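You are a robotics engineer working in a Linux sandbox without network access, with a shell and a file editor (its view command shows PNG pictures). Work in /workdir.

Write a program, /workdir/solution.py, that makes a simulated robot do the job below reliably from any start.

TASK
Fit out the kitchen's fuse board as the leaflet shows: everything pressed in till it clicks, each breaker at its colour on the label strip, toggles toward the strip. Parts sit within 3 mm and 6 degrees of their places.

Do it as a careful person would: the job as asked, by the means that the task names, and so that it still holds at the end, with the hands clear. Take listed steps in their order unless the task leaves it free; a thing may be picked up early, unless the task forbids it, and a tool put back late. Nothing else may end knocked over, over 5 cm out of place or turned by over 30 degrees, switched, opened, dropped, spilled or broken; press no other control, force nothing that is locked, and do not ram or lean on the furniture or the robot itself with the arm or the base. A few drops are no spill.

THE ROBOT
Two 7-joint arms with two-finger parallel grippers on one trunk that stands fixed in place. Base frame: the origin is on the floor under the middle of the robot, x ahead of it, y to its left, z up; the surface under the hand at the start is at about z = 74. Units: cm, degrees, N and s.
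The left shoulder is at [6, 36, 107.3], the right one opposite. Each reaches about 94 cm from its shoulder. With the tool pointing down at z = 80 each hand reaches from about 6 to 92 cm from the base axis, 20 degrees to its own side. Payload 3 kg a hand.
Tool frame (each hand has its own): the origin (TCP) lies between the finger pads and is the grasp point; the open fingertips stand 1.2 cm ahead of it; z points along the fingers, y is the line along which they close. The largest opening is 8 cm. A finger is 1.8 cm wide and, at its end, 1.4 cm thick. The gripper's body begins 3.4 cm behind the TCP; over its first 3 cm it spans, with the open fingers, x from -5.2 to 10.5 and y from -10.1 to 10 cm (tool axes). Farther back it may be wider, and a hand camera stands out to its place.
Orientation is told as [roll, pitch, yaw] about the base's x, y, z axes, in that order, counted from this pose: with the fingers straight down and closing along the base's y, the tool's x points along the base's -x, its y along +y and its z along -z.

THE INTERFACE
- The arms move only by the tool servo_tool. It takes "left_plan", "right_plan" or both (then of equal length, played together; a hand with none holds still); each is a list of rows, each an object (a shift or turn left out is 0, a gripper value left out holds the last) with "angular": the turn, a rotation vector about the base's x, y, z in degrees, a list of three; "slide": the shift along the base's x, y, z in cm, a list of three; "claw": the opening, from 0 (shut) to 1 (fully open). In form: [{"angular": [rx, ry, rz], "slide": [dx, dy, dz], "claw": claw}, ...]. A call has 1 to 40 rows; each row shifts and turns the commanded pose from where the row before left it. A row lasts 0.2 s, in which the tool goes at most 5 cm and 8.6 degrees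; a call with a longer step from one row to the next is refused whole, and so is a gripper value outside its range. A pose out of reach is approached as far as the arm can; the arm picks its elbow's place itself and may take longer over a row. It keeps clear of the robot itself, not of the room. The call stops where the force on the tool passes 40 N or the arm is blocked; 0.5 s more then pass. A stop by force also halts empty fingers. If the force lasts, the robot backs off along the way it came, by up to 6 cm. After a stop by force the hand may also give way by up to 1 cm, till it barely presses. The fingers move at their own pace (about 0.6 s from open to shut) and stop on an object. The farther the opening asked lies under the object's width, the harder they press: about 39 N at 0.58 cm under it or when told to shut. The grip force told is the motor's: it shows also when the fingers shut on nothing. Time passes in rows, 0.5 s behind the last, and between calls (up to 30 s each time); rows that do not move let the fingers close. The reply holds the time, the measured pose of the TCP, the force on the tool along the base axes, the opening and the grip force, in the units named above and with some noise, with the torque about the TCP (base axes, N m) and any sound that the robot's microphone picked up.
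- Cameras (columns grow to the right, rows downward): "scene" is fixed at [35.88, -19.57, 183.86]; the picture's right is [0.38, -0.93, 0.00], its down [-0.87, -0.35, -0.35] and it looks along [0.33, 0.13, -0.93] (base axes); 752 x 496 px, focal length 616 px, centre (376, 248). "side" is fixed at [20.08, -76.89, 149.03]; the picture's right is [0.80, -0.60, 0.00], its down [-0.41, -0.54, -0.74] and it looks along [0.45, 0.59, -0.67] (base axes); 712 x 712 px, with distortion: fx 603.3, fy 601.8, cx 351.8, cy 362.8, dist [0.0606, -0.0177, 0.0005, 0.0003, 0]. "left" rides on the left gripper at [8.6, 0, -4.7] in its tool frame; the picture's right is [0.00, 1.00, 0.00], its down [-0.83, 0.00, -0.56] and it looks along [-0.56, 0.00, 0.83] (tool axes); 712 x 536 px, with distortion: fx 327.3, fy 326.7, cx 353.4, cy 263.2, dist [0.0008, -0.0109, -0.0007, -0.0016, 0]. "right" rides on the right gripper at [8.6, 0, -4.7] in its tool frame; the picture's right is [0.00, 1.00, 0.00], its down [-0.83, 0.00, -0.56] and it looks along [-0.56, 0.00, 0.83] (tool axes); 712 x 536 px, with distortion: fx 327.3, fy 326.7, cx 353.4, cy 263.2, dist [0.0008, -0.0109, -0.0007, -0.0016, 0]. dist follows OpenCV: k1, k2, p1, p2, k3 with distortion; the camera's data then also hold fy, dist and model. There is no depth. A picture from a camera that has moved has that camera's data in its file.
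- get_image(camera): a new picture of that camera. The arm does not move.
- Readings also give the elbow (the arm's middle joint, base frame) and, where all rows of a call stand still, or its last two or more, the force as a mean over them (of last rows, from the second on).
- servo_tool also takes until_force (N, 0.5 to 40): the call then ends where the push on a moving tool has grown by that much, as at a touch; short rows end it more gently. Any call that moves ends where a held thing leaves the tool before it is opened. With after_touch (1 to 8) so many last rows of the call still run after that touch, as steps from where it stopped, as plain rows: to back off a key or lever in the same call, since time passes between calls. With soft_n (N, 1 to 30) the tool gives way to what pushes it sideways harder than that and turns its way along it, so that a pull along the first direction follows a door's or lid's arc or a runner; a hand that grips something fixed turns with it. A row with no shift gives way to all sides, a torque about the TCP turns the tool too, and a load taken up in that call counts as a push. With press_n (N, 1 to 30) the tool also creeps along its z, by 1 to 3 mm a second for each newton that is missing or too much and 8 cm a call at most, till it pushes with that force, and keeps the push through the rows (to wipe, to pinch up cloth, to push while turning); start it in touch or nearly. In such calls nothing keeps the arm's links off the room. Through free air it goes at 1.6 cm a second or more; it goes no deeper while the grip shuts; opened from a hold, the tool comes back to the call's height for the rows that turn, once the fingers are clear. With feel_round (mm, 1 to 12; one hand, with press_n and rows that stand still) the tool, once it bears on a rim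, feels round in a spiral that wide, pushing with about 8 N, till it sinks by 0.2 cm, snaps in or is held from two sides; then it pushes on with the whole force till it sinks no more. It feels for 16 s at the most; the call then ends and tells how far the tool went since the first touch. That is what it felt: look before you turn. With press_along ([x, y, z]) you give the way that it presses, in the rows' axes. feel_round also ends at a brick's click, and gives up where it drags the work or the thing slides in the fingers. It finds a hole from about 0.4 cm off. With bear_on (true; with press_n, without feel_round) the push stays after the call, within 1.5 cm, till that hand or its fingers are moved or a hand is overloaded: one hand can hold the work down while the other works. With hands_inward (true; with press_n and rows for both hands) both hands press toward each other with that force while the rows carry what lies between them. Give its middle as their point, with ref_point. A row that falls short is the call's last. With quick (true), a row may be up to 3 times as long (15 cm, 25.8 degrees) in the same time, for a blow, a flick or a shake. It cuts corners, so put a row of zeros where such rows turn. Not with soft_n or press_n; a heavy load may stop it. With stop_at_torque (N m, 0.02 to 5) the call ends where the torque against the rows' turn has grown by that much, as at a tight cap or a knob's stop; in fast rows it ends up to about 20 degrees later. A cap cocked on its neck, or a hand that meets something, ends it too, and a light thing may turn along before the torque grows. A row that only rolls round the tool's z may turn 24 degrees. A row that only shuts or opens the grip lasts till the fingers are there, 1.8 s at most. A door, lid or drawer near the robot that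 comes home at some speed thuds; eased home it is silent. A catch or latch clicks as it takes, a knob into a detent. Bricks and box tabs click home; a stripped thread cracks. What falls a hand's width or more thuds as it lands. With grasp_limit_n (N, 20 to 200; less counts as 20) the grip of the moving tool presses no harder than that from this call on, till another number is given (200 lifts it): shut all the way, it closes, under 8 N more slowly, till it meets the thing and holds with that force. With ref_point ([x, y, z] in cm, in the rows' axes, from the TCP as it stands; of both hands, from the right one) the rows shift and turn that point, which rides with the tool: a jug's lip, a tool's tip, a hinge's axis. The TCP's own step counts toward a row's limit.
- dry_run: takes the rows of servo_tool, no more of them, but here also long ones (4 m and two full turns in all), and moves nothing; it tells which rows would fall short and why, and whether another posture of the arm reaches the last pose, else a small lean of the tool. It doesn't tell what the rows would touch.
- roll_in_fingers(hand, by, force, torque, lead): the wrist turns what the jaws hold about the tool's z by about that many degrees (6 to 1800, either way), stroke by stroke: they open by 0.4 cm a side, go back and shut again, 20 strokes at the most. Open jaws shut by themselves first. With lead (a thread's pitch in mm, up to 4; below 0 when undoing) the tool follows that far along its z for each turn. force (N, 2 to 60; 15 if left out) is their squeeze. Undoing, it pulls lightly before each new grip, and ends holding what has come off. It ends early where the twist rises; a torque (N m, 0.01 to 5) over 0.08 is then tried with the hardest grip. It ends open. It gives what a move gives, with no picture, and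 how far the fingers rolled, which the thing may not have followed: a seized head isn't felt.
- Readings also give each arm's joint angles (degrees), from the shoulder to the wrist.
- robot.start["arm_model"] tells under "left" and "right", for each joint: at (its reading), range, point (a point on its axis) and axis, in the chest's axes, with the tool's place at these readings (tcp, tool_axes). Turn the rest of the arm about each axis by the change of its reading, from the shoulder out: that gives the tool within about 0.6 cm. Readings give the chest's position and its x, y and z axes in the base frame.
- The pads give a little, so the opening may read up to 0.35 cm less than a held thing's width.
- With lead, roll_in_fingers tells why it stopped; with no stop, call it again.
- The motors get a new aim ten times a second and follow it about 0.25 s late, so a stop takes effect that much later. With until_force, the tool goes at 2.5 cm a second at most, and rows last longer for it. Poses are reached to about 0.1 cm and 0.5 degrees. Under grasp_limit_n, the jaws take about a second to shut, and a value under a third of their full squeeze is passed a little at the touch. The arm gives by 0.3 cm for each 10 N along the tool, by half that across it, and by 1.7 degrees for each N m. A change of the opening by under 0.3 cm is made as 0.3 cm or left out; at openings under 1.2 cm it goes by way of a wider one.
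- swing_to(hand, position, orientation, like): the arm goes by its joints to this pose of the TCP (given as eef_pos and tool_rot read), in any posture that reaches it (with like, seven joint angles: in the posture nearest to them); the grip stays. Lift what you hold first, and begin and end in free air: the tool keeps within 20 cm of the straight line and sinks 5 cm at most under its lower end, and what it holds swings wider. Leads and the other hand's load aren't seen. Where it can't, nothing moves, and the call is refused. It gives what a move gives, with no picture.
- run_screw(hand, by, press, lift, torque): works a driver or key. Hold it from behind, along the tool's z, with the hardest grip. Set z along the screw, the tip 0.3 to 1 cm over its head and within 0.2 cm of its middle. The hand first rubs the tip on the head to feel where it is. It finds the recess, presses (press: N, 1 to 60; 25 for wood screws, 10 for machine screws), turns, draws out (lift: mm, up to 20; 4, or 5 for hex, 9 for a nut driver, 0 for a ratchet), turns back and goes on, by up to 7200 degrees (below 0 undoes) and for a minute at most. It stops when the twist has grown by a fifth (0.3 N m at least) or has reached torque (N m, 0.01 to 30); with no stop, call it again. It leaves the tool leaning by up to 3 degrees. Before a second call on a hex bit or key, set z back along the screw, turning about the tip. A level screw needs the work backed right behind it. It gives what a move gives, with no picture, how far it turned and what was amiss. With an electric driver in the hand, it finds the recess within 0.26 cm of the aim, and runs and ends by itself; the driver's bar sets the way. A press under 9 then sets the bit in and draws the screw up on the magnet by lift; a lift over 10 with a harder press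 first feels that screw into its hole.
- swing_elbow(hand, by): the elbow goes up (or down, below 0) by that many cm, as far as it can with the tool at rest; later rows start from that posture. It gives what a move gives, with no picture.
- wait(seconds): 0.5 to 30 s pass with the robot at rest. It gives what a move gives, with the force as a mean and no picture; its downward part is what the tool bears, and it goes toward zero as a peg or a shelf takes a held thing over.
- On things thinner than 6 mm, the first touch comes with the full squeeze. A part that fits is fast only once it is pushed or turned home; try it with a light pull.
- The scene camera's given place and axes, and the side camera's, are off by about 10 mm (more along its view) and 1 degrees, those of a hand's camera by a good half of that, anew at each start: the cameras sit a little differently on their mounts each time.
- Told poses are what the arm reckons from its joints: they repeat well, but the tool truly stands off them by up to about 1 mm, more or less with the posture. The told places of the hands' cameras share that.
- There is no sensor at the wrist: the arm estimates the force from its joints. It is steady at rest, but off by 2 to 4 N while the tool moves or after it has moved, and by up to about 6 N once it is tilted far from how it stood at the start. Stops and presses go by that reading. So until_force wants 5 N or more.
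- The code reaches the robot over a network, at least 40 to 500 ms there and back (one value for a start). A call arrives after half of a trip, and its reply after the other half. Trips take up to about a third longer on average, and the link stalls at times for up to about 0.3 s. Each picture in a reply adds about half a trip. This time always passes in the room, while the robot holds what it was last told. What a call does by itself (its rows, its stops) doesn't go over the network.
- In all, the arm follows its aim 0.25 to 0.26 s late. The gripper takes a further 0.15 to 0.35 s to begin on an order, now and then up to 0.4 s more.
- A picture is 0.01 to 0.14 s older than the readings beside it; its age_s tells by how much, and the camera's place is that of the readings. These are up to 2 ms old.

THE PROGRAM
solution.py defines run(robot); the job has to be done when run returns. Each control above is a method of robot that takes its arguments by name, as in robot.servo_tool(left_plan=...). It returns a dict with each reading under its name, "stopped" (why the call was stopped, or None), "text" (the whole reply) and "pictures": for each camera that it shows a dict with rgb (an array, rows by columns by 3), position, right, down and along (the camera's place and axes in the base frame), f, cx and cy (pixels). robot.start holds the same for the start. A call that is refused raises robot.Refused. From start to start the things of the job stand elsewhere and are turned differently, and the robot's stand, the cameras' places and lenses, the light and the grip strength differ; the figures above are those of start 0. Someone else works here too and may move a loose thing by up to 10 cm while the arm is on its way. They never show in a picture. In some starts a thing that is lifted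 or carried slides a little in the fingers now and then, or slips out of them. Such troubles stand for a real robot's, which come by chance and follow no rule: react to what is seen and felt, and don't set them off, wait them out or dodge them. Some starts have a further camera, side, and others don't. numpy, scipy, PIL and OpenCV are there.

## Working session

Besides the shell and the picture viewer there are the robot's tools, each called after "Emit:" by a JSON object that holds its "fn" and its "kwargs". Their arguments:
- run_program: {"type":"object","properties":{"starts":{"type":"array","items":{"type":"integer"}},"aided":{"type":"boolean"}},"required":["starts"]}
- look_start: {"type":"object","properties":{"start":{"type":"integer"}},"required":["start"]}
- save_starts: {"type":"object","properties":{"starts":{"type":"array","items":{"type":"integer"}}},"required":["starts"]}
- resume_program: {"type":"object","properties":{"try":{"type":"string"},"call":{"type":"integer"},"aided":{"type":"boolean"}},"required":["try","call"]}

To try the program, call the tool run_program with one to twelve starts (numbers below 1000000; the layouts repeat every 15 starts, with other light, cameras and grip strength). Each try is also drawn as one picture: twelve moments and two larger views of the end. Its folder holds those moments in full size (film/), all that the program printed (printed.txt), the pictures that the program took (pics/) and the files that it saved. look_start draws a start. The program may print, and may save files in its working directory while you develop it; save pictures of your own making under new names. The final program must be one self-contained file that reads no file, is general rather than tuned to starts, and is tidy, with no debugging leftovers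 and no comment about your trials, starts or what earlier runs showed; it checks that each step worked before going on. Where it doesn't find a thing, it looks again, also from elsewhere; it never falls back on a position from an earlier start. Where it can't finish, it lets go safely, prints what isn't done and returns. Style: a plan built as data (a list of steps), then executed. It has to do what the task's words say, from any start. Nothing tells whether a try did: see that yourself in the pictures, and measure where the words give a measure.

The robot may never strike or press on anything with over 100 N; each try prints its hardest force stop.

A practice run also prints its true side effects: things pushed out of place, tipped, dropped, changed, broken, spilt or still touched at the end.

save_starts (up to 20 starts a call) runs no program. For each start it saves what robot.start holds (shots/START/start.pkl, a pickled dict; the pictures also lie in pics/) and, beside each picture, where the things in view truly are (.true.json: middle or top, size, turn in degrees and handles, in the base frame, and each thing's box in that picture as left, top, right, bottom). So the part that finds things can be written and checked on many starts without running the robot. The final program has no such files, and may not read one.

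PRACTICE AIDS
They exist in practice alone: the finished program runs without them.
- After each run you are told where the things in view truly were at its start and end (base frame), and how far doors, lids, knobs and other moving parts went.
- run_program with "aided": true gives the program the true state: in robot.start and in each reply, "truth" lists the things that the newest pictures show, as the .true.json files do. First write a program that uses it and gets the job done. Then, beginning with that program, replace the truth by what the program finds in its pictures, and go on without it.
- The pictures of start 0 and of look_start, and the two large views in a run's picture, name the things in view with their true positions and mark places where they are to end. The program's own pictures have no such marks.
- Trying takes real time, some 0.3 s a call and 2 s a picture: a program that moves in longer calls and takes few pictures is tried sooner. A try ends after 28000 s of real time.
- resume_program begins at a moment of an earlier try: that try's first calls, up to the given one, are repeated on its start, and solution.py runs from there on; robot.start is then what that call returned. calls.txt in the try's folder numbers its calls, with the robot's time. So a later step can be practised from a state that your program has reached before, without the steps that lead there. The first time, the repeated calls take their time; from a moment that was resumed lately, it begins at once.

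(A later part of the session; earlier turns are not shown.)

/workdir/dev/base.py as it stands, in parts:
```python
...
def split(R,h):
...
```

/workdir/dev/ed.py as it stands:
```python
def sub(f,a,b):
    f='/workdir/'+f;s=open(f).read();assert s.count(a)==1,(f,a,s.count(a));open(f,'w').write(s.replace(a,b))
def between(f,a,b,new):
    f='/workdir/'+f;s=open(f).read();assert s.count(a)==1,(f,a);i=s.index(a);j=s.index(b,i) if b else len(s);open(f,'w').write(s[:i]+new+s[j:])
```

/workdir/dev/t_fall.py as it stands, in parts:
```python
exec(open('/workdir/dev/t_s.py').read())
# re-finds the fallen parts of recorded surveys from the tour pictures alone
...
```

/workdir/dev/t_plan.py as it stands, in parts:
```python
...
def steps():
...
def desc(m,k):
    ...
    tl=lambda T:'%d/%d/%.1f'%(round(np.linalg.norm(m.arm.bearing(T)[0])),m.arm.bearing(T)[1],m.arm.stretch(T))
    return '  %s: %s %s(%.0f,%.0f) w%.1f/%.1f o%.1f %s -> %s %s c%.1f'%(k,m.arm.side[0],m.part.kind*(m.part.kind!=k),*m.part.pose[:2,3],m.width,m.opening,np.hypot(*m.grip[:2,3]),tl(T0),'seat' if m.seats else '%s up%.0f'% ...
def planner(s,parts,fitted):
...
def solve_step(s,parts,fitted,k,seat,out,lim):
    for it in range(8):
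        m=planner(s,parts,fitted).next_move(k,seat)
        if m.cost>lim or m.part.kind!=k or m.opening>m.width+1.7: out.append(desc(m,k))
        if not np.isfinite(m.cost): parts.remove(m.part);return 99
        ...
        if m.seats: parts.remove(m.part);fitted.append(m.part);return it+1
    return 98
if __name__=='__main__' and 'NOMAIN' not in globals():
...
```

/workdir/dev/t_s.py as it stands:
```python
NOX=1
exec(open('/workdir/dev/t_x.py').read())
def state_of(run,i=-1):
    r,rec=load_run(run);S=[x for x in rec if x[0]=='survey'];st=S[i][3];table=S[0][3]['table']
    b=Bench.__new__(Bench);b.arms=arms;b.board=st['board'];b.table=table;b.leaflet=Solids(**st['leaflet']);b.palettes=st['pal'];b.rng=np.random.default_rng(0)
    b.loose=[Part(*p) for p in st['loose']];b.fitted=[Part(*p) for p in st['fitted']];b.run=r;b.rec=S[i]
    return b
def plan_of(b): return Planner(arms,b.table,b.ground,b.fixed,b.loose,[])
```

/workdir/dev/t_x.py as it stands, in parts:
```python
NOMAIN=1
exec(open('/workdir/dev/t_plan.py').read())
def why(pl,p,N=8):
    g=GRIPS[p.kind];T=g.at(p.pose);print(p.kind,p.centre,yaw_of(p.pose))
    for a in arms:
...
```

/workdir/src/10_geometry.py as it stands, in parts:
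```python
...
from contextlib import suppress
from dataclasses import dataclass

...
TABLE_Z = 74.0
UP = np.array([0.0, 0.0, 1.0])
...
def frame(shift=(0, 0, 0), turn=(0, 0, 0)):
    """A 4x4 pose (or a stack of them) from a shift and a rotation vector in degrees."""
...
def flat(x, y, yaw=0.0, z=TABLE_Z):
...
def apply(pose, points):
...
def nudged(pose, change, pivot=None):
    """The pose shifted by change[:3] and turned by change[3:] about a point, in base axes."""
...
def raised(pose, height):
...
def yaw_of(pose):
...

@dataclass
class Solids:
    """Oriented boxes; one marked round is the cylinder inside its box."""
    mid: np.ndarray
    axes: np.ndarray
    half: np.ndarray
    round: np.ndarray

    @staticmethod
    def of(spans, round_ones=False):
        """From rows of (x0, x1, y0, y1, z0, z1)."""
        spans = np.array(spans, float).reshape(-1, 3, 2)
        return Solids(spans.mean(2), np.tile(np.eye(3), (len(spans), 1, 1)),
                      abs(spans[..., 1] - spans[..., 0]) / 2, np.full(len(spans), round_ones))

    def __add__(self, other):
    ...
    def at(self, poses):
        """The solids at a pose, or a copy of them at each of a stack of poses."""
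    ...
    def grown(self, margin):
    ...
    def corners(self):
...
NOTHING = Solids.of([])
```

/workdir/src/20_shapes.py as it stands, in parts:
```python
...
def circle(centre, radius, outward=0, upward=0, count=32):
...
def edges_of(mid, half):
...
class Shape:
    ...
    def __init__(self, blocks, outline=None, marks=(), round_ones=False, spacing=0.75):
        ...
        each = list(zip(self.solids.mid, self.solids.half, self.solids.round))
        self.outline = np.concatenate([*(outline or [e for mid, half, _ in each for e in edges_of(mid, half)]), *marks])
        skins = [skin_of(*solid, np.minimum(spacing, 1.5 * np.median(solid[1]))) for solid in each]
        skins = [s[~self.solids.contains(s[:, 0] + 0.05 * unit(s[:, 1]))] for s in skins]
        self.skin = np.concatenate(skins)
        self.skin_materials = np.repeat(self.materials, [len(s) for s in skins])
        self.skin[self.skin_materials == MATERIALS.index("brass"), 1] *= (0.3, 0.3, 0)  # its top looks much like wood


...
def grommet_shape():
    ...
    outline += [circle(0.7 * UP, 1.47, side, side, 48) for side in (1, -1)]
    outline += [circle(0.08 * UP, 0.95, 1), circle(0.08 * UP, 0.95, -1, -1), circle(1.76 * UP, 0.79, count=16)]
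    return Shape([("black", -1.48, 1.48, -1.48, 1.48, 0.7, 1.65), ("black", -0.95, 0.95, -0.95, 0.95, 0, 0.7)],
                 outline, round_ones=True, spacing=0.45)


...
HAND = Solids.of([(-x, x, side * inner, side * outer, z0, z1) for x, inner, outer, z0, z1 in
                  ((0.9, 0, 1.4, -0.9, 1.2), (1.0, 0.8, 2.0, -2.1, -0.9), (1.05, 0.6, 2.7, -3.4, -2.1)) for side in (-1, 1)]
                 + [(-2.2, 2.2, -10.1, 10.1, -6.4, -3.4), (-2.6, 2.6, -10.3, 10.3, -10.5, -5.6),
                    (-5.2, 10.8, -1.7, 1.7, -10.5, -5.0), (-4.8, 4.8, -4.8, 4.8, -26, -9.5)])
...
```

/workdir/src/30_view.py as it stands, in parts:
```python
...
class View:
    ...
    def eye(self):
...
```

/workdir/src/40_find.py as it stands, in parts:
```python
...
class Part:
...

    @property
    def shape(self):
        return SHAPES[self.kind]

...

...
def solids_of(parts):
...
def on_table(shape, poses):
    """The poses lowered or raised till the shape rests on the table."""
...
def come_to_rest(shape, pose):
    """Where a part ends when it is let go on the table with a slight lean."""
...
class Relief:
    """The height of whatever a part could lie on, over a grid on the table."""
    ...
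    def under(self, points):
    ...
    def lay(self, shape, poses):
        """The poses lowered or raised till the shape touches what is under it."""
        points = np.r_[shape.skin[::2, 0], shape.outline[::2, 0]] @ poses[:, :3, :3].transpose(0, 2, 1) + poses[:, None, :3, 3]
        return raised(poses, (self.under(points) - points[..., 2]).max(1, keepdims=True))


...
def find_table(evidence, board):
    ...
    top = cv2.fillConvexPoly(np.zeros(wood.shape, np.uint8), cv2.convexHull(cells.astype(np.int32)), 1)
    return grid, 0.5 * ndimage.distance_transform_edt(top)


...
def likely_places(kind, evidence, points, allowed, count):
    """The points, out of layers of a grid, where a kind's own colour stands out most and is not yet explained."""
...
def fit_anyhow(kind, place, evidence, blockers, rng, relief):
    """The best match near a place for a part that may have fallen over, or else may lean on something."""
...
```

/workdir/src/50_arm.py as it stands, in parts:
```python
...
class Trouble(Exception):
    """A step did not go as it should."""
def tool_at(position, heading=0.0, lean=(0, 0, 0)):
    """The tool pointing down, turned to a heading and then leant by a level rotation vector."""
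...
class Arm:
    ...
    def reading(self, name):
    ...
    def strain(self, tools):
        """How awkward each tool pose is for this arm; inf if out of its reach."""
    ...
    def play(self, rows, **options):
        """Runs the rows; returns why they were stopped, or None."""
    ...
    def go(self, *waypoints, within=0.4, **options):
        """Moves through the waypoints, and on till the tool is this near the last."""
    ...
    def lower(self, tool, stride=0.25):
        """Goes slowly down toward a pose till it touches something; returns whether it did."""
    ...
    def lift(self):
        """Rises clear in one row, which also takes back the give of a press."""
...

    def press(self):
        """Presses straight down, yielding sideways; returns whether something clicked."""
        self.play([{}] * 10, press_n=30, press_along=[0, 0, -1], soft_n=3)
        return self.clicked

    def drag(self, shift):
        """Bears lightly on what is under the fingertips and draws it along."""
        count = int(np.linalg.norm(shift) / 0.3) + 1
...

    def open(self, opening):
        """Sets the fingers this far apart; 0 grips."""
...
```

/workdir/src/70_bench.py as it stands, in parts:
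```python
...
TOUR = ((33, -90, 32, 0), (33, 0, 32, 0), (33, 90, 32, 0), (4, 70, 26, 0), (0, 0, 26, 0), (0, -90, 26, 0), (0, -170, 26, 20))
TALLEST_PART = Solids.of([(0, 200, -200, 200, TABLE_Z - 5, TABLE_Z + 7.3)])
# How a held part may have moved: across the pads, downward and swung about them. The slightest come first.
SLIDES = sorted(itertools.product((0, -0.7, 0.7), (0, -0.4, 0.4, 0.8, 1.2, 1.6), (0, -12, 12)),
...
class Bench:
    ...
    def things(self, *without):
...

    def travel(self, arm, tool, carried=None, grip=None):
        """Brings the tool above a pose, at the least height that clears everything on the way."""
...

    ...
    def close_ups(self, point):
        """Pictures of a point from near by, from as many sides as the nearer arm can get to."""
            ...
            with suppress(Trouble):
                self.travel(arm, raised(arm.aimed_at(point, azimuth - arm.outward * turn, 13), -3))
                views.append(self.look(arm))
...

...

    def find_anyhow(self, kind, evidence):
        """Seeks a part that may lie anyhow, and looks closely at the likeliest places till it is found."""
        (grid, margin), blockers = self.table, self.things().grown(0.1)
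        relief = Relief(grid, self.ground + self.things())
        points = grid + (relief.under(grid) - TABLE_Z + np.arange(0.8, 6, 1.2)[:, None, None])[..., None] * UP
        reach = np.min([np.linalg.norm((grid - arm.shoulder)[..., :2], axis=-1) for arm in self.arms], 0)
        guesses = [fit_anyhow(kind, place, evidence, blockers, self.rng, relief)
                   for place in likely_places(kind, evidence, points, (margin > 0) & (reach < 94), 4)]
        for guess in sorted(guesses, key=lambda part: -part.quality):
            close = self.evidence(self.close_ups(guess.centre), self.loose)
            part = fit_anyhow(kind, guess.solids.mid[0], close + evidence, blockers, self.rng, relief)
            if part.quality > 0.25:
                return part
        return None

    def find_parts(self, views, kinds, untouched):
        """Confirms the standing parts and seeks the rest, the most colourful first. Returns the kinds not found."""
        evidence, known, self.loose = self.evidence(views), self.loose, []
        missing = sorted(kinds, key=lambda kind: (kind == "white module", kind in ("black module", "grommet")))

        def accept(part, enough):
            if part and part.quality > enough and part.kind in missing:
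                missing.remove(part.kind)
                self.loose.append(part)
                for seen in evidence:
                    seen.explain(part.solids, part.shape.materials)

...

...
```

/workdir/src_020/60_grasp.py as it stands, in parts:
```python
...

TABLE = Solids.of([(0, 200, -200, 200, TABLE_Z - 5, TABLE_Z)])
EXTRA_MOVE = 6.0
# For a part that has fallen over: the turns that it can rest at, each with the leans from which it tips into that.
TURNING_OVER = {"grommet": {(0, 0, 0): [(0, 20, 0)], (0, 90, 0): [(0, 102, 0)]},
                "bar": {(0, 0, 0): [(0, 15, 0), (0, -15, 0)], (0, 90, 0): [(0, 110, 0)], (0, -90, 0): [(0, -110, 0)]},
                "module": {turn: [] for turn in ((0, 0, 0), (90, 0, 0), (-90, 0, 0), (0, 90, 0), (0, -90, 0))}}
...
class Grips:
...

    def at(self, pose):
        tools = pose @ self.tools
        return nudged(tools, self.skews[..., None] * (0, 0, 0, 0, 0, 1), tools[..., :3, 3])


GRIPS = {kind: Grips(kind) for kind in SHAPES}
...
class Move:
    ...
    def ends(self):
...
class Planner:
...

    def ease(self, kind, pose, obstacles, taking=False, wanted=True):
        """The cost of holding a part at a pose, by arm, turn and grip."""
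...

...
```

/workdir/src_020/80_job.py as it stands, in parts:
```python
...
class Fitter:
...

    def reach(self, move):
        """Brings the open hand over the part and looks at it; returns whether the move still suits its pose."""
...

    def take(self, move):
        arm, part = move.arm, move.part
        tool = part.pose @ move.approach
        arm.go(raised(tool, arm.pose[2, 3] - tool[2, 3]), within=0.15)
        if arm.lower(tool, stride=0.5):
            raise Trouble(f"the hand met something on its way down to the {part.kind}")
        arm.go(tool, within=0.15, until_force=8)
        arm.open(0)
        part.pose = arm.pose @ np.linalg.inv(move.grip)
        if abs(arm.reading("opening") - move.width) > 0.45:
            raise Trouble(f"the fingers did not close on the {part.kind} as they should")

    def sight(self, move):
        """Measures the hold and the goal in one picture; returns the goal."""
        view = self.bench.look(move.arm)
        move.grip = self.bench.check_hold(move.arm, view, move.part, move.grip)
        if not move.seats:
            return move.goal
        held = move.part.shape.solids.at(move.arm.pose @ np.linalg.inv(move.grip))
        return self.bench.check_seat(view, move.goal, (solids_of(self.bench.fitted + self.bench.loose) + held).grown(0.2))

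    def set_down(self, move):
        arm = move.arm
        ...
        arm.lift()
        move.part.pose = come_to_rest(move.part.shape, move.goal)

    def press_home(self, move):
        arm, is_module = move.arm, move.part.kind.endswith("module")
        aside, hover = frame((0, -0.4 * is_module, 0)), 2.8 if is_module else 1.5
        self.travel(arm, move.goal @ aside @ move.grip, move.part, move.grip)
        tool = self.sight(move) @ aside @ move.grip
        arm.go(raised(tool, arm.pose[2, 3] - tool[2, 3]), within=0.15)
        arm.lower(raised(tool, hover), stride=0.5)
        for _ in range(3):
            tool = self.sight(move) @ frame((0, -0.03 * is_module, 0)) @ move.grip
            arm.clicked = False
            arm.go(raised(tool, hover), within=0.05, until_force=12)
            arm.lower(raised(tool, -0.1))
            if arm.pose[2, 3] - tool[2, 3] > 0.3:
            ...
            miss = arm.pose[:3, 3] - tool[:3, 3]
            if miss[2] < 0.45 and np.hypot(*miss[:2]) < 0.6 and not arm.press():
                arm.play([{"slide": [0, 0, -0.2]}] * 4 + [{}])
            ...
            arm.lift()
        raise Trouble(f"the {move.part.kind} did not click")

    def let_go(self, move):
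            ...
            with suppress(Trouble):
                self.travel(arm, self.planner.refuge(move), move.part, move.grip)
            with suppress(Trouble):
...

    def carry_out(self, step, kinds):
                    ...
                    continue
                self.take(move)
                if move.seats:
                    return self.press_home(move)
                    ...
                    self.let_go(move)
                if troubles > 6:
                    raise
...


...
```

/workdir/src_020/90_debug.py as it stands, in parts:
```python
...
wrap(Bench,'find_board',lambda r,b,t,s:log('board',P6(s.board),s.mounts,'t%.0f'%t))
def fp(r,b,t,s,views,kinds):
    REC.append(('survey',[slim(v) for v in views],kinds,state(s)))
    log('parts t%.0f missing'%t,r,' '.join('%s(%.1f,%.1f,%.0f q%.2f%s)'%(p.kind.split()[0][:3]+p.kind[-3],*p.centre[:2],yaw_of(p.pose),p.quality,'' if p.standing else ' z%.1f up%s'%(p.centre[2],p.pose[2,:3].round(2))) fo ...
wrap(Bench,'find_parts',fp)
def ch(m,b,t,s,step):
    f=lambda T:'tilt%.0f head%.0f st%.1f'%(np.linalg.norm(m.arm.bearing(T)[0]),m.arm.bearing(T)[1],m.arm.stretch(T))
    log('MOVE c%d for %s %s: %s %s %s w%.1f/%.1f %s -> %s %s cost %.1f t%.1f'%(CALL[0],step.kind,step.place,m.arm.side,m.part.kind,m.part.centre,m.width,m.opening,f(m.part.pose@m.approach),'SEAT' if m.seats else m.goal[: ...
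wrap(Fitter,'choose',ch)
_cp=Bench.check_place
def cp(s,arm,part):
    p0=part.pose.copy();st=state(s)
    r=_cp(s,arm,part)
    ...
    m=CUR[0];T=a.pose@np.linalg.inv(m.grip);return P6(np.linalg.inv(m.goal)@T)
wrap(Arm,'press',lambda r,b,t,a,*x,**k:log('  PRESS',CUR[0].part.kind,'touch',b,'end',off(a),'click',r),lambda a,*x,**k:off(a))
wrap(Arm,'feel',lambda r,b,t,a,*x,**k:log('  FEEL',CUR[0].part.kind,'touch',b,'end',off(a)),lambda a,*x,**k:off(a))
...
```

View /workdir/v/a.png

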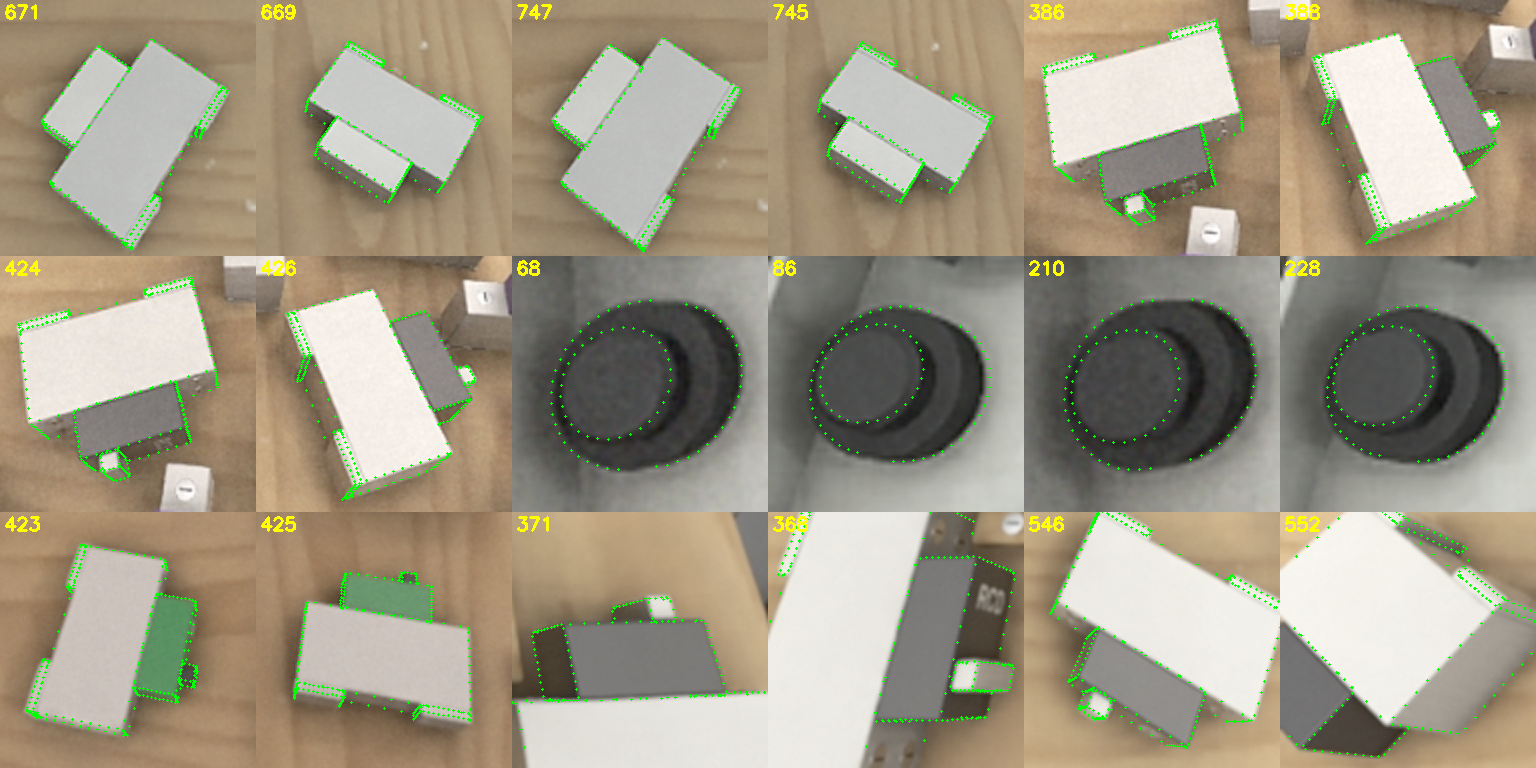

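```bash
cd /workdir && python3 - <<'E'
exec(open('dev/ed.py').read())
f='src/20_shapes.py'
sub(f,'''        self.outline = np.concatenate([*(outline or [e for mid, half, _ in each for e in edges_of(mid, half)]), *marks])
''','''        edges = np.concatenate(outline or [edge for mid, half, _ in each for edge in edges_of(mid, half)])
        self.outline = np.concatenate([edges, *marks])
''')
sub(f,'''        self.skin_materials = ''','''        self.hull = np.r_[self.skin[::2, 0], edges[::2, 0]]
        self.skin_materials = ''')
sub(f,''', circle(0.08 * UP, 0.95, -1, -1), circle(1.76 * UP, 0.79, count=16)]''',''', circle(0.08 * UP, 0.95, -1, -1)]''')
sub(f,'''outline, round_ones=True''','''outline, marks=[circle(1.76 * UP, 0.79, count=16)], round_ones=True''')
f='src/40_find.py'
sub(f,'np.r_[shape.skin[::2, 0], shape.outline[::2, 0]] @','shape.hull @')

f='src/60_grasp.py'
sub(f,'EXTRA_MOVE = 6.0\n','EXTRA_MOVE = 6.0\nCLEARING = 2 * EXTRA_MOVE  # the cost of putting a neighbour aside\n')
sub(f,'''    def at(self, pose):
        tools = pose @ self.tools
        return nudged(tools, self.skews[..., None] * (0, 0, 0, 0, 0, 1), tools[..., :3, 3])
''','''    def at(self, pose, askew=False):
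        """The tool poses on a part at a pose; those askew, which come last, only if asked for."""
        skews = self.skews if askew else self.skews[self.skews[:, 0] == 0]
        tools = pose @ self.tools
        return nudged(tools, skews[..., None] * (0, 0, 0, 0, 0, 1), tools[..., :3, 3])
''')
between(f,'@dataclass\nclass Move:','    @property\n    def ends','''@dataclass
class Move:
    """One arm brings a part to a goal. The purpose is to "seat" it, to "park" it on the table or to "drag" it."""
    purpose: str
    arm: Arm
    part: Part
    goal: np.ndarray
    cost: float
    approach: np.ndarray
    grip: np.ndarray
    opening: float = 0.0
    width: float = 0.0
    choice: int = 0

''')
between(f,'@dataclass\nclass Planner:',None,'''def crowding(body, obstacles):
    """The cost of nearness to obstacles for each tool pose of an arm's solids; inf where they would touch."""
    gaps, count = body.gaps(obstacles, 0.9), len(body) // (len(HAND) + 1)
    costs = np.where(gaps < 0.15, np.inf, (0.9 - gaps) ** 2)
    return costs[:len(body) - count].reshape(count, len(HAND)).sum(1) + costs[len(body) - count:]


@dataclass
class Planner:
    """Chooses the next move among the things as they stand, shunning pairs of (arm, tool pose) that failed."""
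    arms: list
    table: tuple
    ground: Solids
    fixed: Solids
    parts: list
    shunned: list

    def obstacles(self, part):
        return self.fixed + solids_of(other for other in self.parts if other is not part)

    def pinning(self, *parts):
        """The planner for which these parts have to stay where they are."""
        return replace(self, fixed=self.fixed + solids_of(parts), parts=[p for p in self.parts if p not in parts])

    def rate(self, part, tools, openings, widths, clearing):
        """The cost of each of a row of tool poses for each arm. `clearing` is that of a neighbour in the way."""
        costs = np.array([arm.strain(tools) for arm in self.arms])
        for arm, arm_costs in zip(self.arms, costs):
            def body(live):
                return arm.solids(tools[live], openings[live], widths[live])

            live = np.isfinite(arm_costs)
            arm_costs[live] += np.where(np.isfinite(crowding(body(live), self.ground)), crowding(body(live), self.fixed), np.inf)
            live = np.isfinite(arm_costs)
            solids = body(live)
            for other in self.parts:
                if other is not part:
                    arm_costs[live] += np.minimum(crowding(solids, other.solids), clearing)
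        for arm, failed in self.shunned:
            unlike = np.linalg.norm((tools - failed)[:, :3] * (1, 1, 1, 0.1), axis=(1, 2))
            costs[self.arms.index(arm)] += EXTRA_MOVE * np.maximum(1.5 - 2 * unlike, 0)
        return costs

    def ease(self, part, pose, askew=False, wanted=True, clearing=CLEARING):
        """The cost of holding a part at a pose, by arm, turn and grip."""
        grips = GRIPS[part.kind]
        tools = grips.at(pose, askew)
        own, openings, widths = np.broadcast_arrays(grips.costs[:len(tools)], grips.openings[:len(tools)], grips.widths)
        live = np.isfinite(own) & wanted & (tools[..., 2, 2] < -0.4) & (abs(tools[..., 2, 1]) < 0.7)
        costs = np.full((len(self.arms), *live.shape), np.inf, np.float32)
        costs[:, live] = self.rate(part, tools[live], openings[live], widths[live], clearing) + own[live] / 2
        return costs

    def taking(self, part):
        return self.ease(part, part.pose, askew=True)

    def able(self, costs):
        return [arm for arm, arm_costs in zip(self.arms, costs) if arm_costs.min() <= costs.min() + EXTRA_MOVE]

    def spots(self, part, obstacles, arm_sets, count, ample=9):
        """Roomy places on the table within easy reach of one arm of each set, and what each costs."""
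        points, margin = self.table[0][::3, ::3].reshape(-1, 3), self.table[1][::3, ::3].ravel()
        points, margin = points[margin > 4], margin[margin > 4]
        room = Solids.of([(0, 0, 0, 0, 0, 5)]).at(frame(points)).gaps(obstacles, ample)
        costs = (ample - room) ** 2 / 16 + np.maximum(ample - margin, 0) ** 2 / 8 + np.linalg.norm(points - part.centre, axis=1) / 25
        reach = [np.min([np.hypot(*(points - arm.shoulder).T[:2]) for arm in arms], 0) for arms in arm_sets]
        merit, chosen = costs + (np.maximum(np.array(reach) - 85 + ample, 0) ** 2).sum(0) / 2, []
        merit[room < 2] = np.inf
        for _ in range(count):
            chosen.append(merit.argmin())
            merit[np.linalg.norm(points - points[chosen[-1]], axis=1) < 4] = np.inf
        return list(zip(points[chosen], costs[chosen]))

    def stops(self, part, ends, keep_clear=NOTHING):
        """Poses on the table that suit the grips used at the ends, with the costs of leaving and of retaking there."""
        obstacles, arm_sets = self.obstacles(part) + keep_clear, [self.able(costs) for costs in ends]
        among = self.pinning(*(other for other in self.parts if other is not part))
        wanted = np.full(len(GRIPS[part.kind].widths), not part.standing)
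        for costs in ends:
            wanted[np.argsort(costs.min((0, 1)))[:25]] = True
        if part.standing:
            rests, spots = {(0, 0, 0): []}, self.spots(part, obstacles, arm_sets, 10)
        else:
            rests, spots = TURNING_OVER[part.sort], self.spots(part, obstacles, arm_sets, 3)
            spots += [spot for arms in arm_sets for spot in self.spots(part, obstacles, [arms], 3, ample=13)]
        stops, yaws = [], range(0, 360, 360 if part.standing and part.kind == "grommet" else 30)
        for (point, cost), yaw, (rest, leans) in itertools.product({tuple(p): c for p, c in spots}.items(), yaws, rests.items()):
            poses = flat(0, 0, yaw) @ frame(turn=[rest, *leans])
            poses = on_table(part.shape, frame(point - poses[:, :3, :3] @ part.shape.centre) @ poses)
            if part.shape.solids.at(poses).gaps(obstacles, 1).min() >= 1:
                costs = [among.ease(part, pose, wanted=wanted) + cost / 2 for pose in poses]
                stops += [(pose, leaving + 2 * (leaving is not costs[0]), costs[0]) for pose, leaving in zip(poses, costs)]
        return stops

    def cheapest(self, part, taking, goals, seat=None):
        """The best move, given the cost of taking the part and pairs of (pose, cost of leaving it there)."""
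        grips = GRIPS[part.kind]
        totals = np.array([costs.min(1) for _, costs in goals]) + taking.min(1)
        goal, arm, choice = np.unravel_index(totals.argmin(), totals.shape)
        pose, leaving = goals[goal]
        here, there = ((costs[arm, :, choice].argmin(), choice) for costs in (taking, leaving))
        return Move("seat" if pose is seat else "park", self.arms[arm], part, pose, totals.min(),
                    np.linalg.inv(part.pose) @ grips.at(part.pose, askew=True)[here], grips.at(np.eye(4))[there],
                    grips.openings[here], grips.widths[choice], choice)

    def put_aside(self, part, taking, keep_clear=NOTHING):
        """The move that brings a part to a roomy place on the table."""
        goals = [(pose, leaving) for pose, leaving, _ in self.stops(part, [taking], keep_clear)]
        return self.cheapest(part, taking, goals or [(part.pose, taking[:, :1] + np.inf)])

    def refuge(self, move):
        """The move that puts down a part which is held and cannot go on."""
        holding = np.full((len(self.arms), *GRIPS[move.part.kind].costs.shape), np.inf)
        holding[self.arms.index(move.arm), 0, move.choice] = 0
        return self.put_aside(move.part, holding)

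    def detour(self, part, taking, seating, seat):
        """The first move of the easiest way to a seat by stops on the table."""
        goals, stops = [(seat, seating)], self.stops(part, [taking, seating])
        for _ in range(4):
            onward = np.min([costs.min(1) for _, costs in goals], 0)
            goals[1:] = [(pose, leaving + (retaking.min(1) + onward).min() + EXTRA_MOVE) for pose, leaving, retaking in stops]
        return self.cheapest(part, taking, goals, seat)

    def drags(self, part):
        """Moves that slide a part, under the shut fingertips, to where there are more ways to take it."""
        def hardship(pose):
            return -3 * np.log(np.exp(-self.ease(part, pose, askew=True) / 3.0).sum() + 1e-30)

        tops = apply(part.pose, part.shape.skin[:, 0])
        tops = tops[tops[:, 2] > tops[:, 2].max() - 0.1]
        tops = np.r_[tops[::len(tops) // 12 + 1], [tops.mean(0)]][:, None, None]
        tilts = np.arange(-45, 46, 15)[:, None, None]
        tools = tool_at((0, 0, 0), np.arange(0, 360, 15)) @ frame(turn=tilts * (0, 1, 0))
        tips = (tools[..., :3, :3] @ (np.sign(tilts) * (-0.9, 0, 0) + (0, 0, 1.2))[..., None])[..., 0]
        tools = (frame(tops - tips) @ tools).reshape(-1, 4, 4)
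        shut, now = np.zeros(len(tools)), hardship(part.pose)
        touching = self.rate(part, tools, shut, shut, CLEARING) + np.linalg.norm((tools[:, :3, 3] - part.centre)[:, :2], axis=1)
        grid, margin = self.table
        for length, angle in itertools.product((2.5, 5), np.radians(np.arange(0, 360, 45))) if touching.min() < np.inf else []:
            way = frame(np.linspace(0.5, length, 10)[:, None] * (np.cos(angle), np.sin(angle), 0))
            on_top = margin.flat[np.linalg.norm(grid - apply(way[-1], part.centre), axis=-1).argmin()] > 4
            if on_top and part.shape.solids.grown(-0.2).at(way @ part.pose).gaps(self.obstacles(part), 0).min() >= 0:
                then = hardship(way[-1] @ part.pose)
                costs = touching + self.rate(part, way[-1] @ tools, shut, shut, CLEARING) / 2 + then + length / 2
                arm, touch = np.unravel_index(costs.argmin(), costs.shape)
                grip = np.linalg.inv(part.pose) @ tools[touch]
                if then < now - 1:
                    yield Move("drag", self.arms[arm], part, way[-1] @ part.pose, costs.min() + 10 * EXTRA_MOVE, grip, grip)

    def easiest(self, parts, seat):
        """The first move of the easiest way to bring one of these parts to a seat, if its neighbours gave way."""
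        ways = [(part, self.taking(part), 1.5 * self.ease(part, seat) + GRIPS[part.kind].pressing) for part in parts]
        moves = [self.cheapest(part, taking, [(seat, seating)], seat) for part, taking, seating in ways]
        for part, taking, seating in sorted(ways, key=lambda way: way[1].min()):
            if min(move.cost for move in moves) > max(2 * EXTRA_MOVE, taking.min()):
                moves.append(self.detour(part, taking, seating, seat))
        if min(move.cost for move in moves) > 12 * EXTRA_MOVE:
            moves += [move for part in parts for move in self.drags(part)]
        return min(moves, key=lambda move: move.cost)

    def first_of(self, choose, keep_clear=NOTHING):
        """The move that choose(planner) gives, or one that takes a neighbour out of its way; None if there is none."""
        move = choose(self)
        if not np.isfinite(move.cost):
            return None
        body = move.arm.solids(np.array(move.ends), move.opening, move.width)
        blockers = [p for p in self.parts if p is not move.part and crowding(body, p.solids).max() >= CLEARING]
        if not blockers:
            return move
        blocker = min(blockers, key=lambda part: self.pinning(move.part).taking(part).min())
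        zone = keep_clear + body.grown(1.0)
        return (self.pinning(move.part).first_of(lambda rest: rest.put_aside(blocker, rest.taking(blocker), zone), zone)
                or self.pinning(blocker).first_of(choose, keep_clear))

    def next_move(self, kind, seat):
        """The next move toward seating a part of this kind, or None. One that fell on the board goes first."""
        parts = [part for part in self.parts if part.kind == kind]
        parts = [part for part in parts if part.solids.corners()[:, 2].min() > TABLE_Z + 1] or parts
        return self.first_of(lambda rest: rest.easiest([part for part in parts if part in rest.parts], seat))
''')
sub('src/10_geometry.py','import dataclass','import dataclass, replace')
sub('src/60_grasp.py','''TABLE = Solids.of([(0, 200, -200, 200, TABLE_Z - 5, TABLE_Z)])''','''TABLE = Solids.of([(0, 200, -200, 200, TABLE_Z - 5, TABLE_Z)])''')
E
grep -n "ground" src/*.py | cut -c1-140
```

```text
src/30_view.py:118:def ground_grid(x_range, y_range, z, cell):
src/30_view.py:125:    x, y, _ = ground_grid((-13.5, 13.6), (-19.5, 19.6), 0, 0.5).transpose(2, 0, 1)
src/30_view.py:132:        grid = apply(flat(70, 0, yaw), ground_grid((-60, 60), (-70, 70), 2.5, 0.5))
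src/40_find.py:64:    return typical(ground_grid((0, 7), (-14, 14), FLOOR + 0.05, 0.5)), typical(ground_grid((-17, 15), (-45, 45), 0, 1.0))
src/40_find.py:174:        fine = ground_grid(*zip(self.corner, grid[-1, -1, :2]), TABLE_Z, self.cell)
src/40_find.py:212:    grid = ground_grid((x - 35, x + 28), (y - 64, y + 64), TABLE_Z, 0.5)
src/60_grasp.py:112:    ground: Solids
src/60_grasp.py:132:            arm_costs[live] += np.where(np.isfinite(crowding(body(live), self.ground)), crowding(body(live), self.fixed)
src/70_bench.py:23:    def ground(self):
src/70_bench.py:148:        relief = Relief(grid, self.ground + self.things())
src/80_job.py:34:        return Planner(bench.arms, bench.table, bench.ground, bench.fixed, bench.loose, self.shunned)
```

```bash
cd /workdir && python3 - <<'E'
exec(open('dev/ed.py').read())
f='src/60_grasp.py'
between(f,'def crowding(body','@dataclass\nclass Planner','''def by_tool(values):
    """Sums up values of an arm's solids for each of the tool poses that they stand for."""
    hands, forearms = np.split(values, [len(values) // (len(HAND) + 1) * len(HAND)])
    return hands.reshape(-1, len(HAND)).sum(1) + forearms


def crowding(body, obstacles):
    """The cost of an arm's nearness to obstacles at each tool pose; inf where they would touch."""
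    gaps = body.gaps(obstacles, 0.9)
    return by_tool(np.where(gaps < 0.15, np.inf, (0.9 - gaps) ** 2))


''')
between(f,'    def rate(self','        for arm, failed','''    def rate(self, part, tools, openings, widths):
        """The cost of each of a row of tool poses for each arm, with that of clearing neighbours out of the way."""
        costs = np.array([arm.strain(tools) for arm in self.arms])
        for arm, arm_costs in zip(self.arms, costs):
            live = np.isfinite(arm_costs)
            body = arm.solids(tools[live], openings[live], widths[live])
            arm_costs[live] += np.where(by_tool(body.gaps(self.ground, 0.1) < 0.08), np.inf, crowding(body, self.fixed))
            for other in self.parts:
                if other is not part:
                    arm_costs[live] += np.minimum(crowding(body, other.solids), CLEARING)
''')
sub(f,', wanted=True, clearing=CLEARING):',', wanted=True):')
sub(f,'widths[live], clearing) +','widths[live]) +')
sub(f,'self.rate(part, tools, shut, shut, CLEARING)','self.rate(part, tools, shut, shut)')
sub(f,'tools, shut, shut, CLEARING) / 2','tools, shut, shut) / 2')
sub(f,'(0, 0, 0, 0, 0, 5)','(0, 0, 0, 0, 0, 7)')

f='src/80_job.py'
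sub(f,'TALLEST_PART = Solids.of([(0, 200, -200, 200, TABLE_Z - 5, TABLE_Z + 7.3)])\n','')
sub(f,'''            if not np.isfinite(move.cost):
''','''            if not move:
''')
between(f,'    def travel(self','    def reach(','')
s=open(f).read().replace('self.travel(','self.bench.travel(');open(f,'w').write(s)
sub(f,'if not move.seats:','if move.purpose != "seat":')
sub(f,'move.part.kind.endswith("module")','move.part.sort == "module"')
between(f,'    def take(self, move):','    def sight(','''    def take(self, move):
        arm, part = move.arm, move.part
        tool = part.pose @ move.approach
        arm.go(raised(tool, arm.pose[2, 3] - tool[2, 3]), within=0.15)
        if arm.lower(tool, stride=0.5):
            raise Trouble(f"the hand met something on its way down to the {part.kind}")
        arm.go(tool, within=0.15, until_force=8)
        arm.open(0)
        part.pose = arm.pose @ np.linalg.inv(move.grip)
        if abs(arm.reading("opening") - move.width) > 0.45:
            raise Trouble(f"the fingers did not close on the {part.kind} as they should")

    def drag(self, move):
        arm, (start, end) = move.arm, move.ends
        arm.go(raised(start, arm.pose[2, 3] - start[2, 3]), within=0.15)
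        if arm.lower(raised(start, 0.6), stride=0.5) or not arm.lower(raised(start, -0.8)):
            raise Trouble(f"the fingertips did not meet the top of the {move.part.kind}")
        arm.drag((end - start)[:3, 3] * (1, 1, 0))
        arm.lift()
        self.bench.find_again(move.part, move.goal)

''')
sub(f,'''        move.part.pose = come_to_rest(move.part.shape, move.goal)
''','''        move.part.pose = come_to_rest(move.part.shape, move.goal)

    def push_on_top(self, move):
        """Lets go of a part that sits in its seat, and presses on its top with the shut fingertips."""
        arm, top = move.arm, apply(move.goal, move.part.shape.hull[:, 2].max() * UP)
        arm.open(move.width + 1.6)
        arm.lift()
        arm.open(0)
        tips = apply(arm.pose, [(x, 0, 1.2) for x in (-0.9, 0.9)])
        tool = frame(top - tips[tips[:, 2].argmin()]) @ arm.pose
        arm.go(raised(tool, 1.5), within=0.15, until_force=12)
        arm.lower(raised(tool, -0.3))
        arm.press()
''')
between(f,'            if miss[2] < 0.45','        raise Trouble(f"the {move.part.kind} did not click")','''            if miss[2] < 0.45 and np.hypot(*miss[:2]) < 0.6:
                arm.press()
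                if not arm.clicked and move.part.kind == "grommet":
                    self.push_on_top(move)
            if arm.clicked:
                arm.open(move.width + 1.6 if arm.holding else 0)
                arm.lift()
                self.bench.loose.remove(move.part)
                self.bench.fitted.append(Part(move.part.kind, move.goal))
                return
            arm.lift()
            if not arm.holding:
                break
''')
sub(f,'self.planner.refuge(move), move.part','self.planner.refuge(move).ends[1], move.part')
between(f,'                self.take(move)\n','                if troubles > 6','''                if move.purpose == "drag":
                    self.drag(move)
                    continue
                self.take(move)
                if move.purpose == "seat":
                    return self.press_home(move)
                self.set_down(move)
            except Trouble as trouble:
                troubles += 1
                if move:
                    self.shunned.append((move.arm, move.ends[0]))
                    self.let_go(move)
                    self.bench.loose.remove(move.part)
''')
f='src/50_arm.py'
between(f,'    def press(self):','    def drag(','''    def press(self):
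        """Presses straight down, yielding sideways, and then harder if nothing has clicked."""
        self.play([{}] * 10, press_n=30, press_along=[0, 0, -1], soft_n=3)
        if not self.clicked:
            self.play([{"slide": [0, 0, -0.2]}] * 4 + [{}])

''')
f='src/70_bench.py'
between(f,'    def find_anyhow(','    def find_parts(','''    def find_anyhow(self, kind, evidence):
        """Seeks a part that may lie anyhow, and looks closely at the likeliest places till it is found."""
        (grid, margin), blockers = self.table, self.things().grown(0.1)
        relief = Relief(grid, self.ground + self.things())
        points = grid + (relief.under(grid) - TABLE_Z + np.arange(0.8, 6, 1.2)[:, None, None])[..., None] * UP
        reach = np.min([np.linalg.norm((grid - arm.shoulder)[..., :2], axis=-1) for arm in self.arms], 0)
        guesses = [fit_anyhow(kind, place, evidence, blockers, self.rng, relief)
                   for place in likely_places(kind, evidence, points, (margin > 0) & (reach < 94), 4)]
        return next(filter(None, (self.inspect(guess, evidence) for guess in sorted(guesses, key=lambda g: -g.quality))), None)

    def inspect(self, guess, evidence=()):
        """The part as close-ups show it, lying anyhow near where it is thought to be; None if they don't."""
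        evidence = [*self.evidence(self.close_ups(guess.centre), self.loose), *evidence]
        relief = Relief(self.table[0], self.ground + self.things())
        part = evidence and fit_anyhow(guess.kind, guess.solids.mid[0], evidence, self.things().grown(0.1), self.rng, relief)
        return part if part and part.quality > 0.25 else None

    def find_again(self, part, guess):
        """Sees how a part has come to lie that was pushed to about this pose."""
        self.loose.remove(part)
        found = self.inspect(Part(part.kind, guess))
        self.loose.append(found or part)
        if not found:
            raise Trouble(f"the {part.kind} is not where it was pushed")

''')
f='src/90_debug.py'
sub(f,"def fp(r,b,t,s,views,kinds):","def fp(r,b,t,s,views,kinds,untouched):")
sub(f,"'SEAT' if m.seats else m.goal[:2,3]","'SEAT' if m.purpose=='seat' else m.purpose+str(m.goal[:2,3])+' up%.0f'%np.degrees(np.arccos(min(1,m.goal[2,2])))")
sub(f,"'click',r),","'click',a.clicked),")
sub(f,"wrap(Bench,'find_parts',fp)","""wrap(Bench,'find_parts',fp)
CU=[None];wrap(Bench,'close_ups',lambda r,b,t,*a:CU.__setitem__(0,r))
def ins(r,b,t,s,g,ev=()):
    REC.append(('inspect',[slim(v) for v in CU[0]],g.kind,g.pose,r and r.pose,state(s)))
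    c=(r or g).centre;T=[x for v in CU[0] for x in v.truth or [] if np.linalg.norm(x['centre']-c)<3]
    log('  INSPECT',g.kind,g.centre,'q%.2f'%g.quality,len(CU[0]),'->',r and '%s up%s q%.2f'%(r.centre,r.pose[2,:3],r.quality),[(x['name'],x['centre'],x.get('tilt')) for x in T[:1]])
wrap(Bench,'inspect',ins)
wrap(Fitter,'drag',lambda *a:None)""")
sub('dev/t_plan.py',"'seat' if m.seats else '%s up%.0f'%(","'seat' if m.purpose=='seat' else m.purpose+'%s up%.0f'%(")
between('dev/t_plan.py',"        if m.cost>lim","    return 98","""        if m is None: out.append('  NONE '+k);parts.remove(next(p for p in parts if p.kind==k));return 99
        if m.cost>lim or m.part.kind!=k or m.opening>m.width+1.7: out.append(desc(m,k))
        m.part.pose=m.goal if m.purpose!='park' else come_to_rest(m.part.shape,m.goal)
        if m.purpose=='seat': parts.remove(m.part);fitted.append(m.part);return it+1
""")
sub('dev/t_plan.py',"for it in range(8)","for it in range(10)")
sub('dev/t_x.py',"T=g.at(p.pose)","T=g.at(p.pose,True)")
E
./build.sh; export OMP_NUM_THREADS=1
(timeout 560 python3 dev/t_plan.py 30 31 32 33 34 35 36 37 > /tmp/p1.txt 2>&1 &) ; timeout 560 python3 dev/t_plan.py 38 39 40 41 42 43 44 > /tmp/p2.txt 2>&1; sleep 15; cat /tmp/p1.txt /tmp/p2.txt | cut -c1-150 | grep -v '^$' | grep -v 'w1.4/[3-6]'
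```

```text
1752 solution.py
30 moves 26 t 10.6
  blue bar: l (88,12) w7.0/8.0 o0.1 30/-167/70.8 -> park[ 59. -13.] up0 30/-194/58.4 c21.2
31 moves 25 t 10.0
32 moves 27 t 11.8
  blue bar: l orange module(74,14) w4.5/6.1 o0.3 0/-53/63.3 -> park[76. 30.] up0 0/-60/62.0 c0.4
33 moves 26 t 11.4
34 moves 27 t 10.3
35 moves 28 t 11.5
  blue bar: l orange module(79,14) w4.5/6.1 o0.3 0/-80/67.7 -> park[82. 37.] up0 0/-90/67.5 c0.5
36 moves 26 t 11.2
  green bar: r black module(79,-40) w4.5/6.1 o0.3 0/109/64.6 -> park[ 67. -81.] up0 0/-30/67.1 c1.1
37 moves 25 t 9.7
38 moves 26 t 12.7
  blue bar: l red module(75,3) w4.5/6.1 o0.3 0/-85/68.0 -> park[79. 27.] up0 0/-89/65.1 c0.5
39 moves 27 t 14.6
  grommet: l green module(73,18) w4.5/6.1 o0.3 0/-73/61.3 -> park[76. 32.] up0 0/-60/61.9 c0.3
  grommet: l red module(73,5) w4.5/6.1 o0.3 0/-112/65.3 -> park[81. 26.] up0 0/-120/66.7 c0.6
  blue bar: l (93,21) w7.0/8.0 o0.9 30/-179/71.5 -> park[ 60. -13.] up0 30/-194/57.7 c25.5
40 moves 26 t 14.0
  blue bar: l green module(75,17) w4.5/6.1 o0.3 0/-97/62.8 -> park[76. 30.] up0 0/-60/62.0 c0.3
  blue bar: l red module(76,2) w4.5/6.1 o0.3 5/-90/68.7 -> park[64. 34.] up0 5/-60/49.0 c0.8
41 moves 25 t 10.1
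  blue bar: l red module(79,6) w4.5/6.1 o0.3 10/-75/68.5 -> park[82. 30.] up0 10/0/64.8 c0.8
  blue bar: l (86,6) w7.0/8.0 o0.0 25/-201/70.5 -> park[ 60. -12.] up0 25/-195/58.1 c21.7
42 moves 25 t 10.5
43 moves 24 t 7.3
  blue bar: l (90,16) w7.0/8.0 o0.0 25/-193/71.7 -> park[59. -6.] up0 25/-180/55.3 c21.4
44 moves 25 t 9.7
```

```bash
cd /workdir && python3 - <<'E'
exec(open('dev/ed.py').read())
sub('src/40_find.py','return grid, 0.5 * ndimage.distance_transform_edt(top)','return grid, 0.5 * ndimage.distance_transform_edt(np.pad(top, 1))[1:-1, 1:-1]')
s=open('dev/t_s.py').read()+'''
def play_step(b,k,seat,lim=-1):
    for it in range(10):
        t=time.time();m=plan_of(b).next_move(k,b.board@seat)
        if m is None: print('  NONE');return 99
        if m.cost>lim: print(desc(m,k),'t%.0f'%(time.time()-t),flush=True)
        m.part.pose=m.goal if m.purpose!='park' else come_to_rest(m.part.shape,m.goal)
        if m.purpose=='seat': b.loose.remove(m.part);b.fitted.append(m.part);return it+1
''';open('dev/t_s.py','w').write(s)
E
cat > /tmp/a.py <<'E'
exec(open('/workdir/dev/t_s.py').read())
import resource
S=steps()
for run,i,n in (('020_start44',2,3),('020_start59',2,3),('020_start59',5,3),('020_start65',3,5)):
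    b=state_of(run,i);print(run,b.leaflet.mid[0],yaw_of(frame()),[(p.centre,yaw_of(p.pose)) for p in b.loose if p.kind==S[n][0]])
    if i==2: why(plan_of(b),[p for p in b.loose if p.kind==S[n][0]][0],4)
    play_step(b,*S[n])
b=state_of('020_start64',3);p=[p for p in b.loose if p.kind=='grommet' and not p.standing][0];p.pose=frame((76.2,-32.1,77.2),(0,180,0));play_step(b,*S[2])
print(resource.getrusage(0).ru_maxrss/1e3,F[44][1]['mid'][0])
E
export OMP_NUM_THREADS=1; python3 /tmp/a.py
```

```text
020_start44 [102.14   -8.1    88.006] 0.0 [(array([ 93.569, -36.821,  75.25 ]), np.float64(-16.55051989005905))]
green bar [ 93.569 -36.821  75.25 ] -16.55051989005905
right 141 29
   0 w7.05 tilt 40 st 69.9 twist 134 [-0.9 -0.2  1.8] fixed 0.2 (box 7) loose -0.4 (box 10)
   0 w7.05 tilt 45 st 69.7 twist 134 [-1.  -0.3  1.8] fixed 0.1 (box 10) loose -0.6 (box 10)
   0 w7.05 tilt 35 st 70.4 twist 134 [-0.9 -0.2  1.8] fixed -0.0 (box 7) loose 0.7 (box 10)
   0 w7.05 tilt 45 st 70.2 twist 134 [-0.2 -0.   2.3] fixed 0.1 (box 7) loose -1.2 (box 10)
  green bar: r black module(77,-39) w4.5/6.1 o0.3 0/84/62.3 -> park[ 64. -78.] up0 0/0/62.9 c0.8 t1
  green bar: r orange module(76,-46) w4.5/6.1 o0.3 0/99/62.2 -> park[ 72. -74.] up0 0/-30/66.7 c0.9 t1
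  green bar: r (94,-37) w7.0/8.0 o1.0 40/178/69.9 -> park[ 76. -65.] up0 40/104/62.1 c21.1 t1
  green bar: r (76,-65) w7.0/8.0 o0.0 5/-90/67.1 -> seat 5/0/68.5 c0.4 t0
020_start59 [102.124  -8.136  88.022] 0.0 [(array([ 93.537, -36.821,  75.25 ]), np.float64(-16.52992273690502))]
green bar [ 93.537 -36.821  75.25 ] -16.52992273690502
right 145 31
   0 w7.05 tilt 40 st 69.9 twist 134 [-0.9 -0.2  1.8] fixed 0.1 (box 7) loose -0.4 (box 10)
   0 w7.05 tilt 45 st 69.6 twist 134 [-1.  -0.3  1.8] fixed 0.1 (box 10) loose -0.6 (box 10)
   0 w7.05 tilt 35 st 70.3 twist 134 [-0.9 -0.2  1.8] fixed -0.0 (box 7) loose 0.7 (box 10)
   0 w7.05 tilt 45 st 70.2 twist 134 [-0.2 -0.   2.3] fixed 0.1 (box 7) loose -1.2 (box 10)
  green bar: r (94,-37) w0.0/0.0 o1.3 30/180/71.0 -> drag[ 90. -40.] up0 30/179/67.7 c62.1 t1
  green bar: r (90,-40) w7.0/8.0 o0.0 20/163/70.6 -> seat 20/179/64.7 c9.2 t0
020_start59 [102.124  -8.136  88.022] 0.0 [(array([ 93.561, -36.817,  75.25 ]), np.float64(-16.629998811175426))]
  green bar: r (94,-37) w0.0/0.0 o1.3 30/0/71.0 -> drag[ 90. -40.] up0 30/0/67.7 c59.6 t1
  green bar: r (90,-40) w7.0/8.0 o0.0 20/163/70.6 -> seat 20/179/64.7 c9.3 t0
020_start65 [101.936 -18.273  87.955] 0.0 [(array([94.825, 16.55 , 75.25 ]), np.float64(22.046217210797014))]
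  blue bar: l green module(72,21) w4.5/6.1 o0.3 0/-89/59.3 -> park[71. 43.] up0 0/-30/57.7 c0.5 t1
  blue bar: l white module(74,31) w4.5/6.1 o0.3 0/-116/59.2 -> park[62. 46.] up0 0/-30/49.3 c0.4 t1
  blue bar: l (95,17) w0.0/0.0 o2.1 45/-194/71.8 -> drag[90. 17.] up0 45/-195/67.1 c72.3 t1
  blue bar: l (90,17) w7.0/8.0 o0.9 30/22/71.0 -> park[ 59. -14.] up0 30/0/59.0 c15.8 t1
  blue bar: r (59,-14) w7.0/8.0 o0.0 0/0/50.5 -> seat 0/0/65.1 c0.3 t0
  grommet: r (76,-32) w0.0/0.0 o0.0 0/89/62.1 -> drag[ 78. -30.] up180 0/89/63.9 c47.3 t2
  grommet: r (78,-30) w3.0/4.6 o0.0 25/-89/65.5 -> park[ 70. -68.] up102 53/-120/66.0 c27.8 t29
  grommet: r (70,-68) w3.0/4.6 o0.6 40/60/66.4 -> park[ 70. -68.] up20 30/0/56.6 c11.8 t19
  grommet: r (70,-68) w3.0/4.6 o0.0 5/0/62.0 -> seat 5/0/68.0 c1.0 t0
224.544 [102.26   -8.158  87.968]
```

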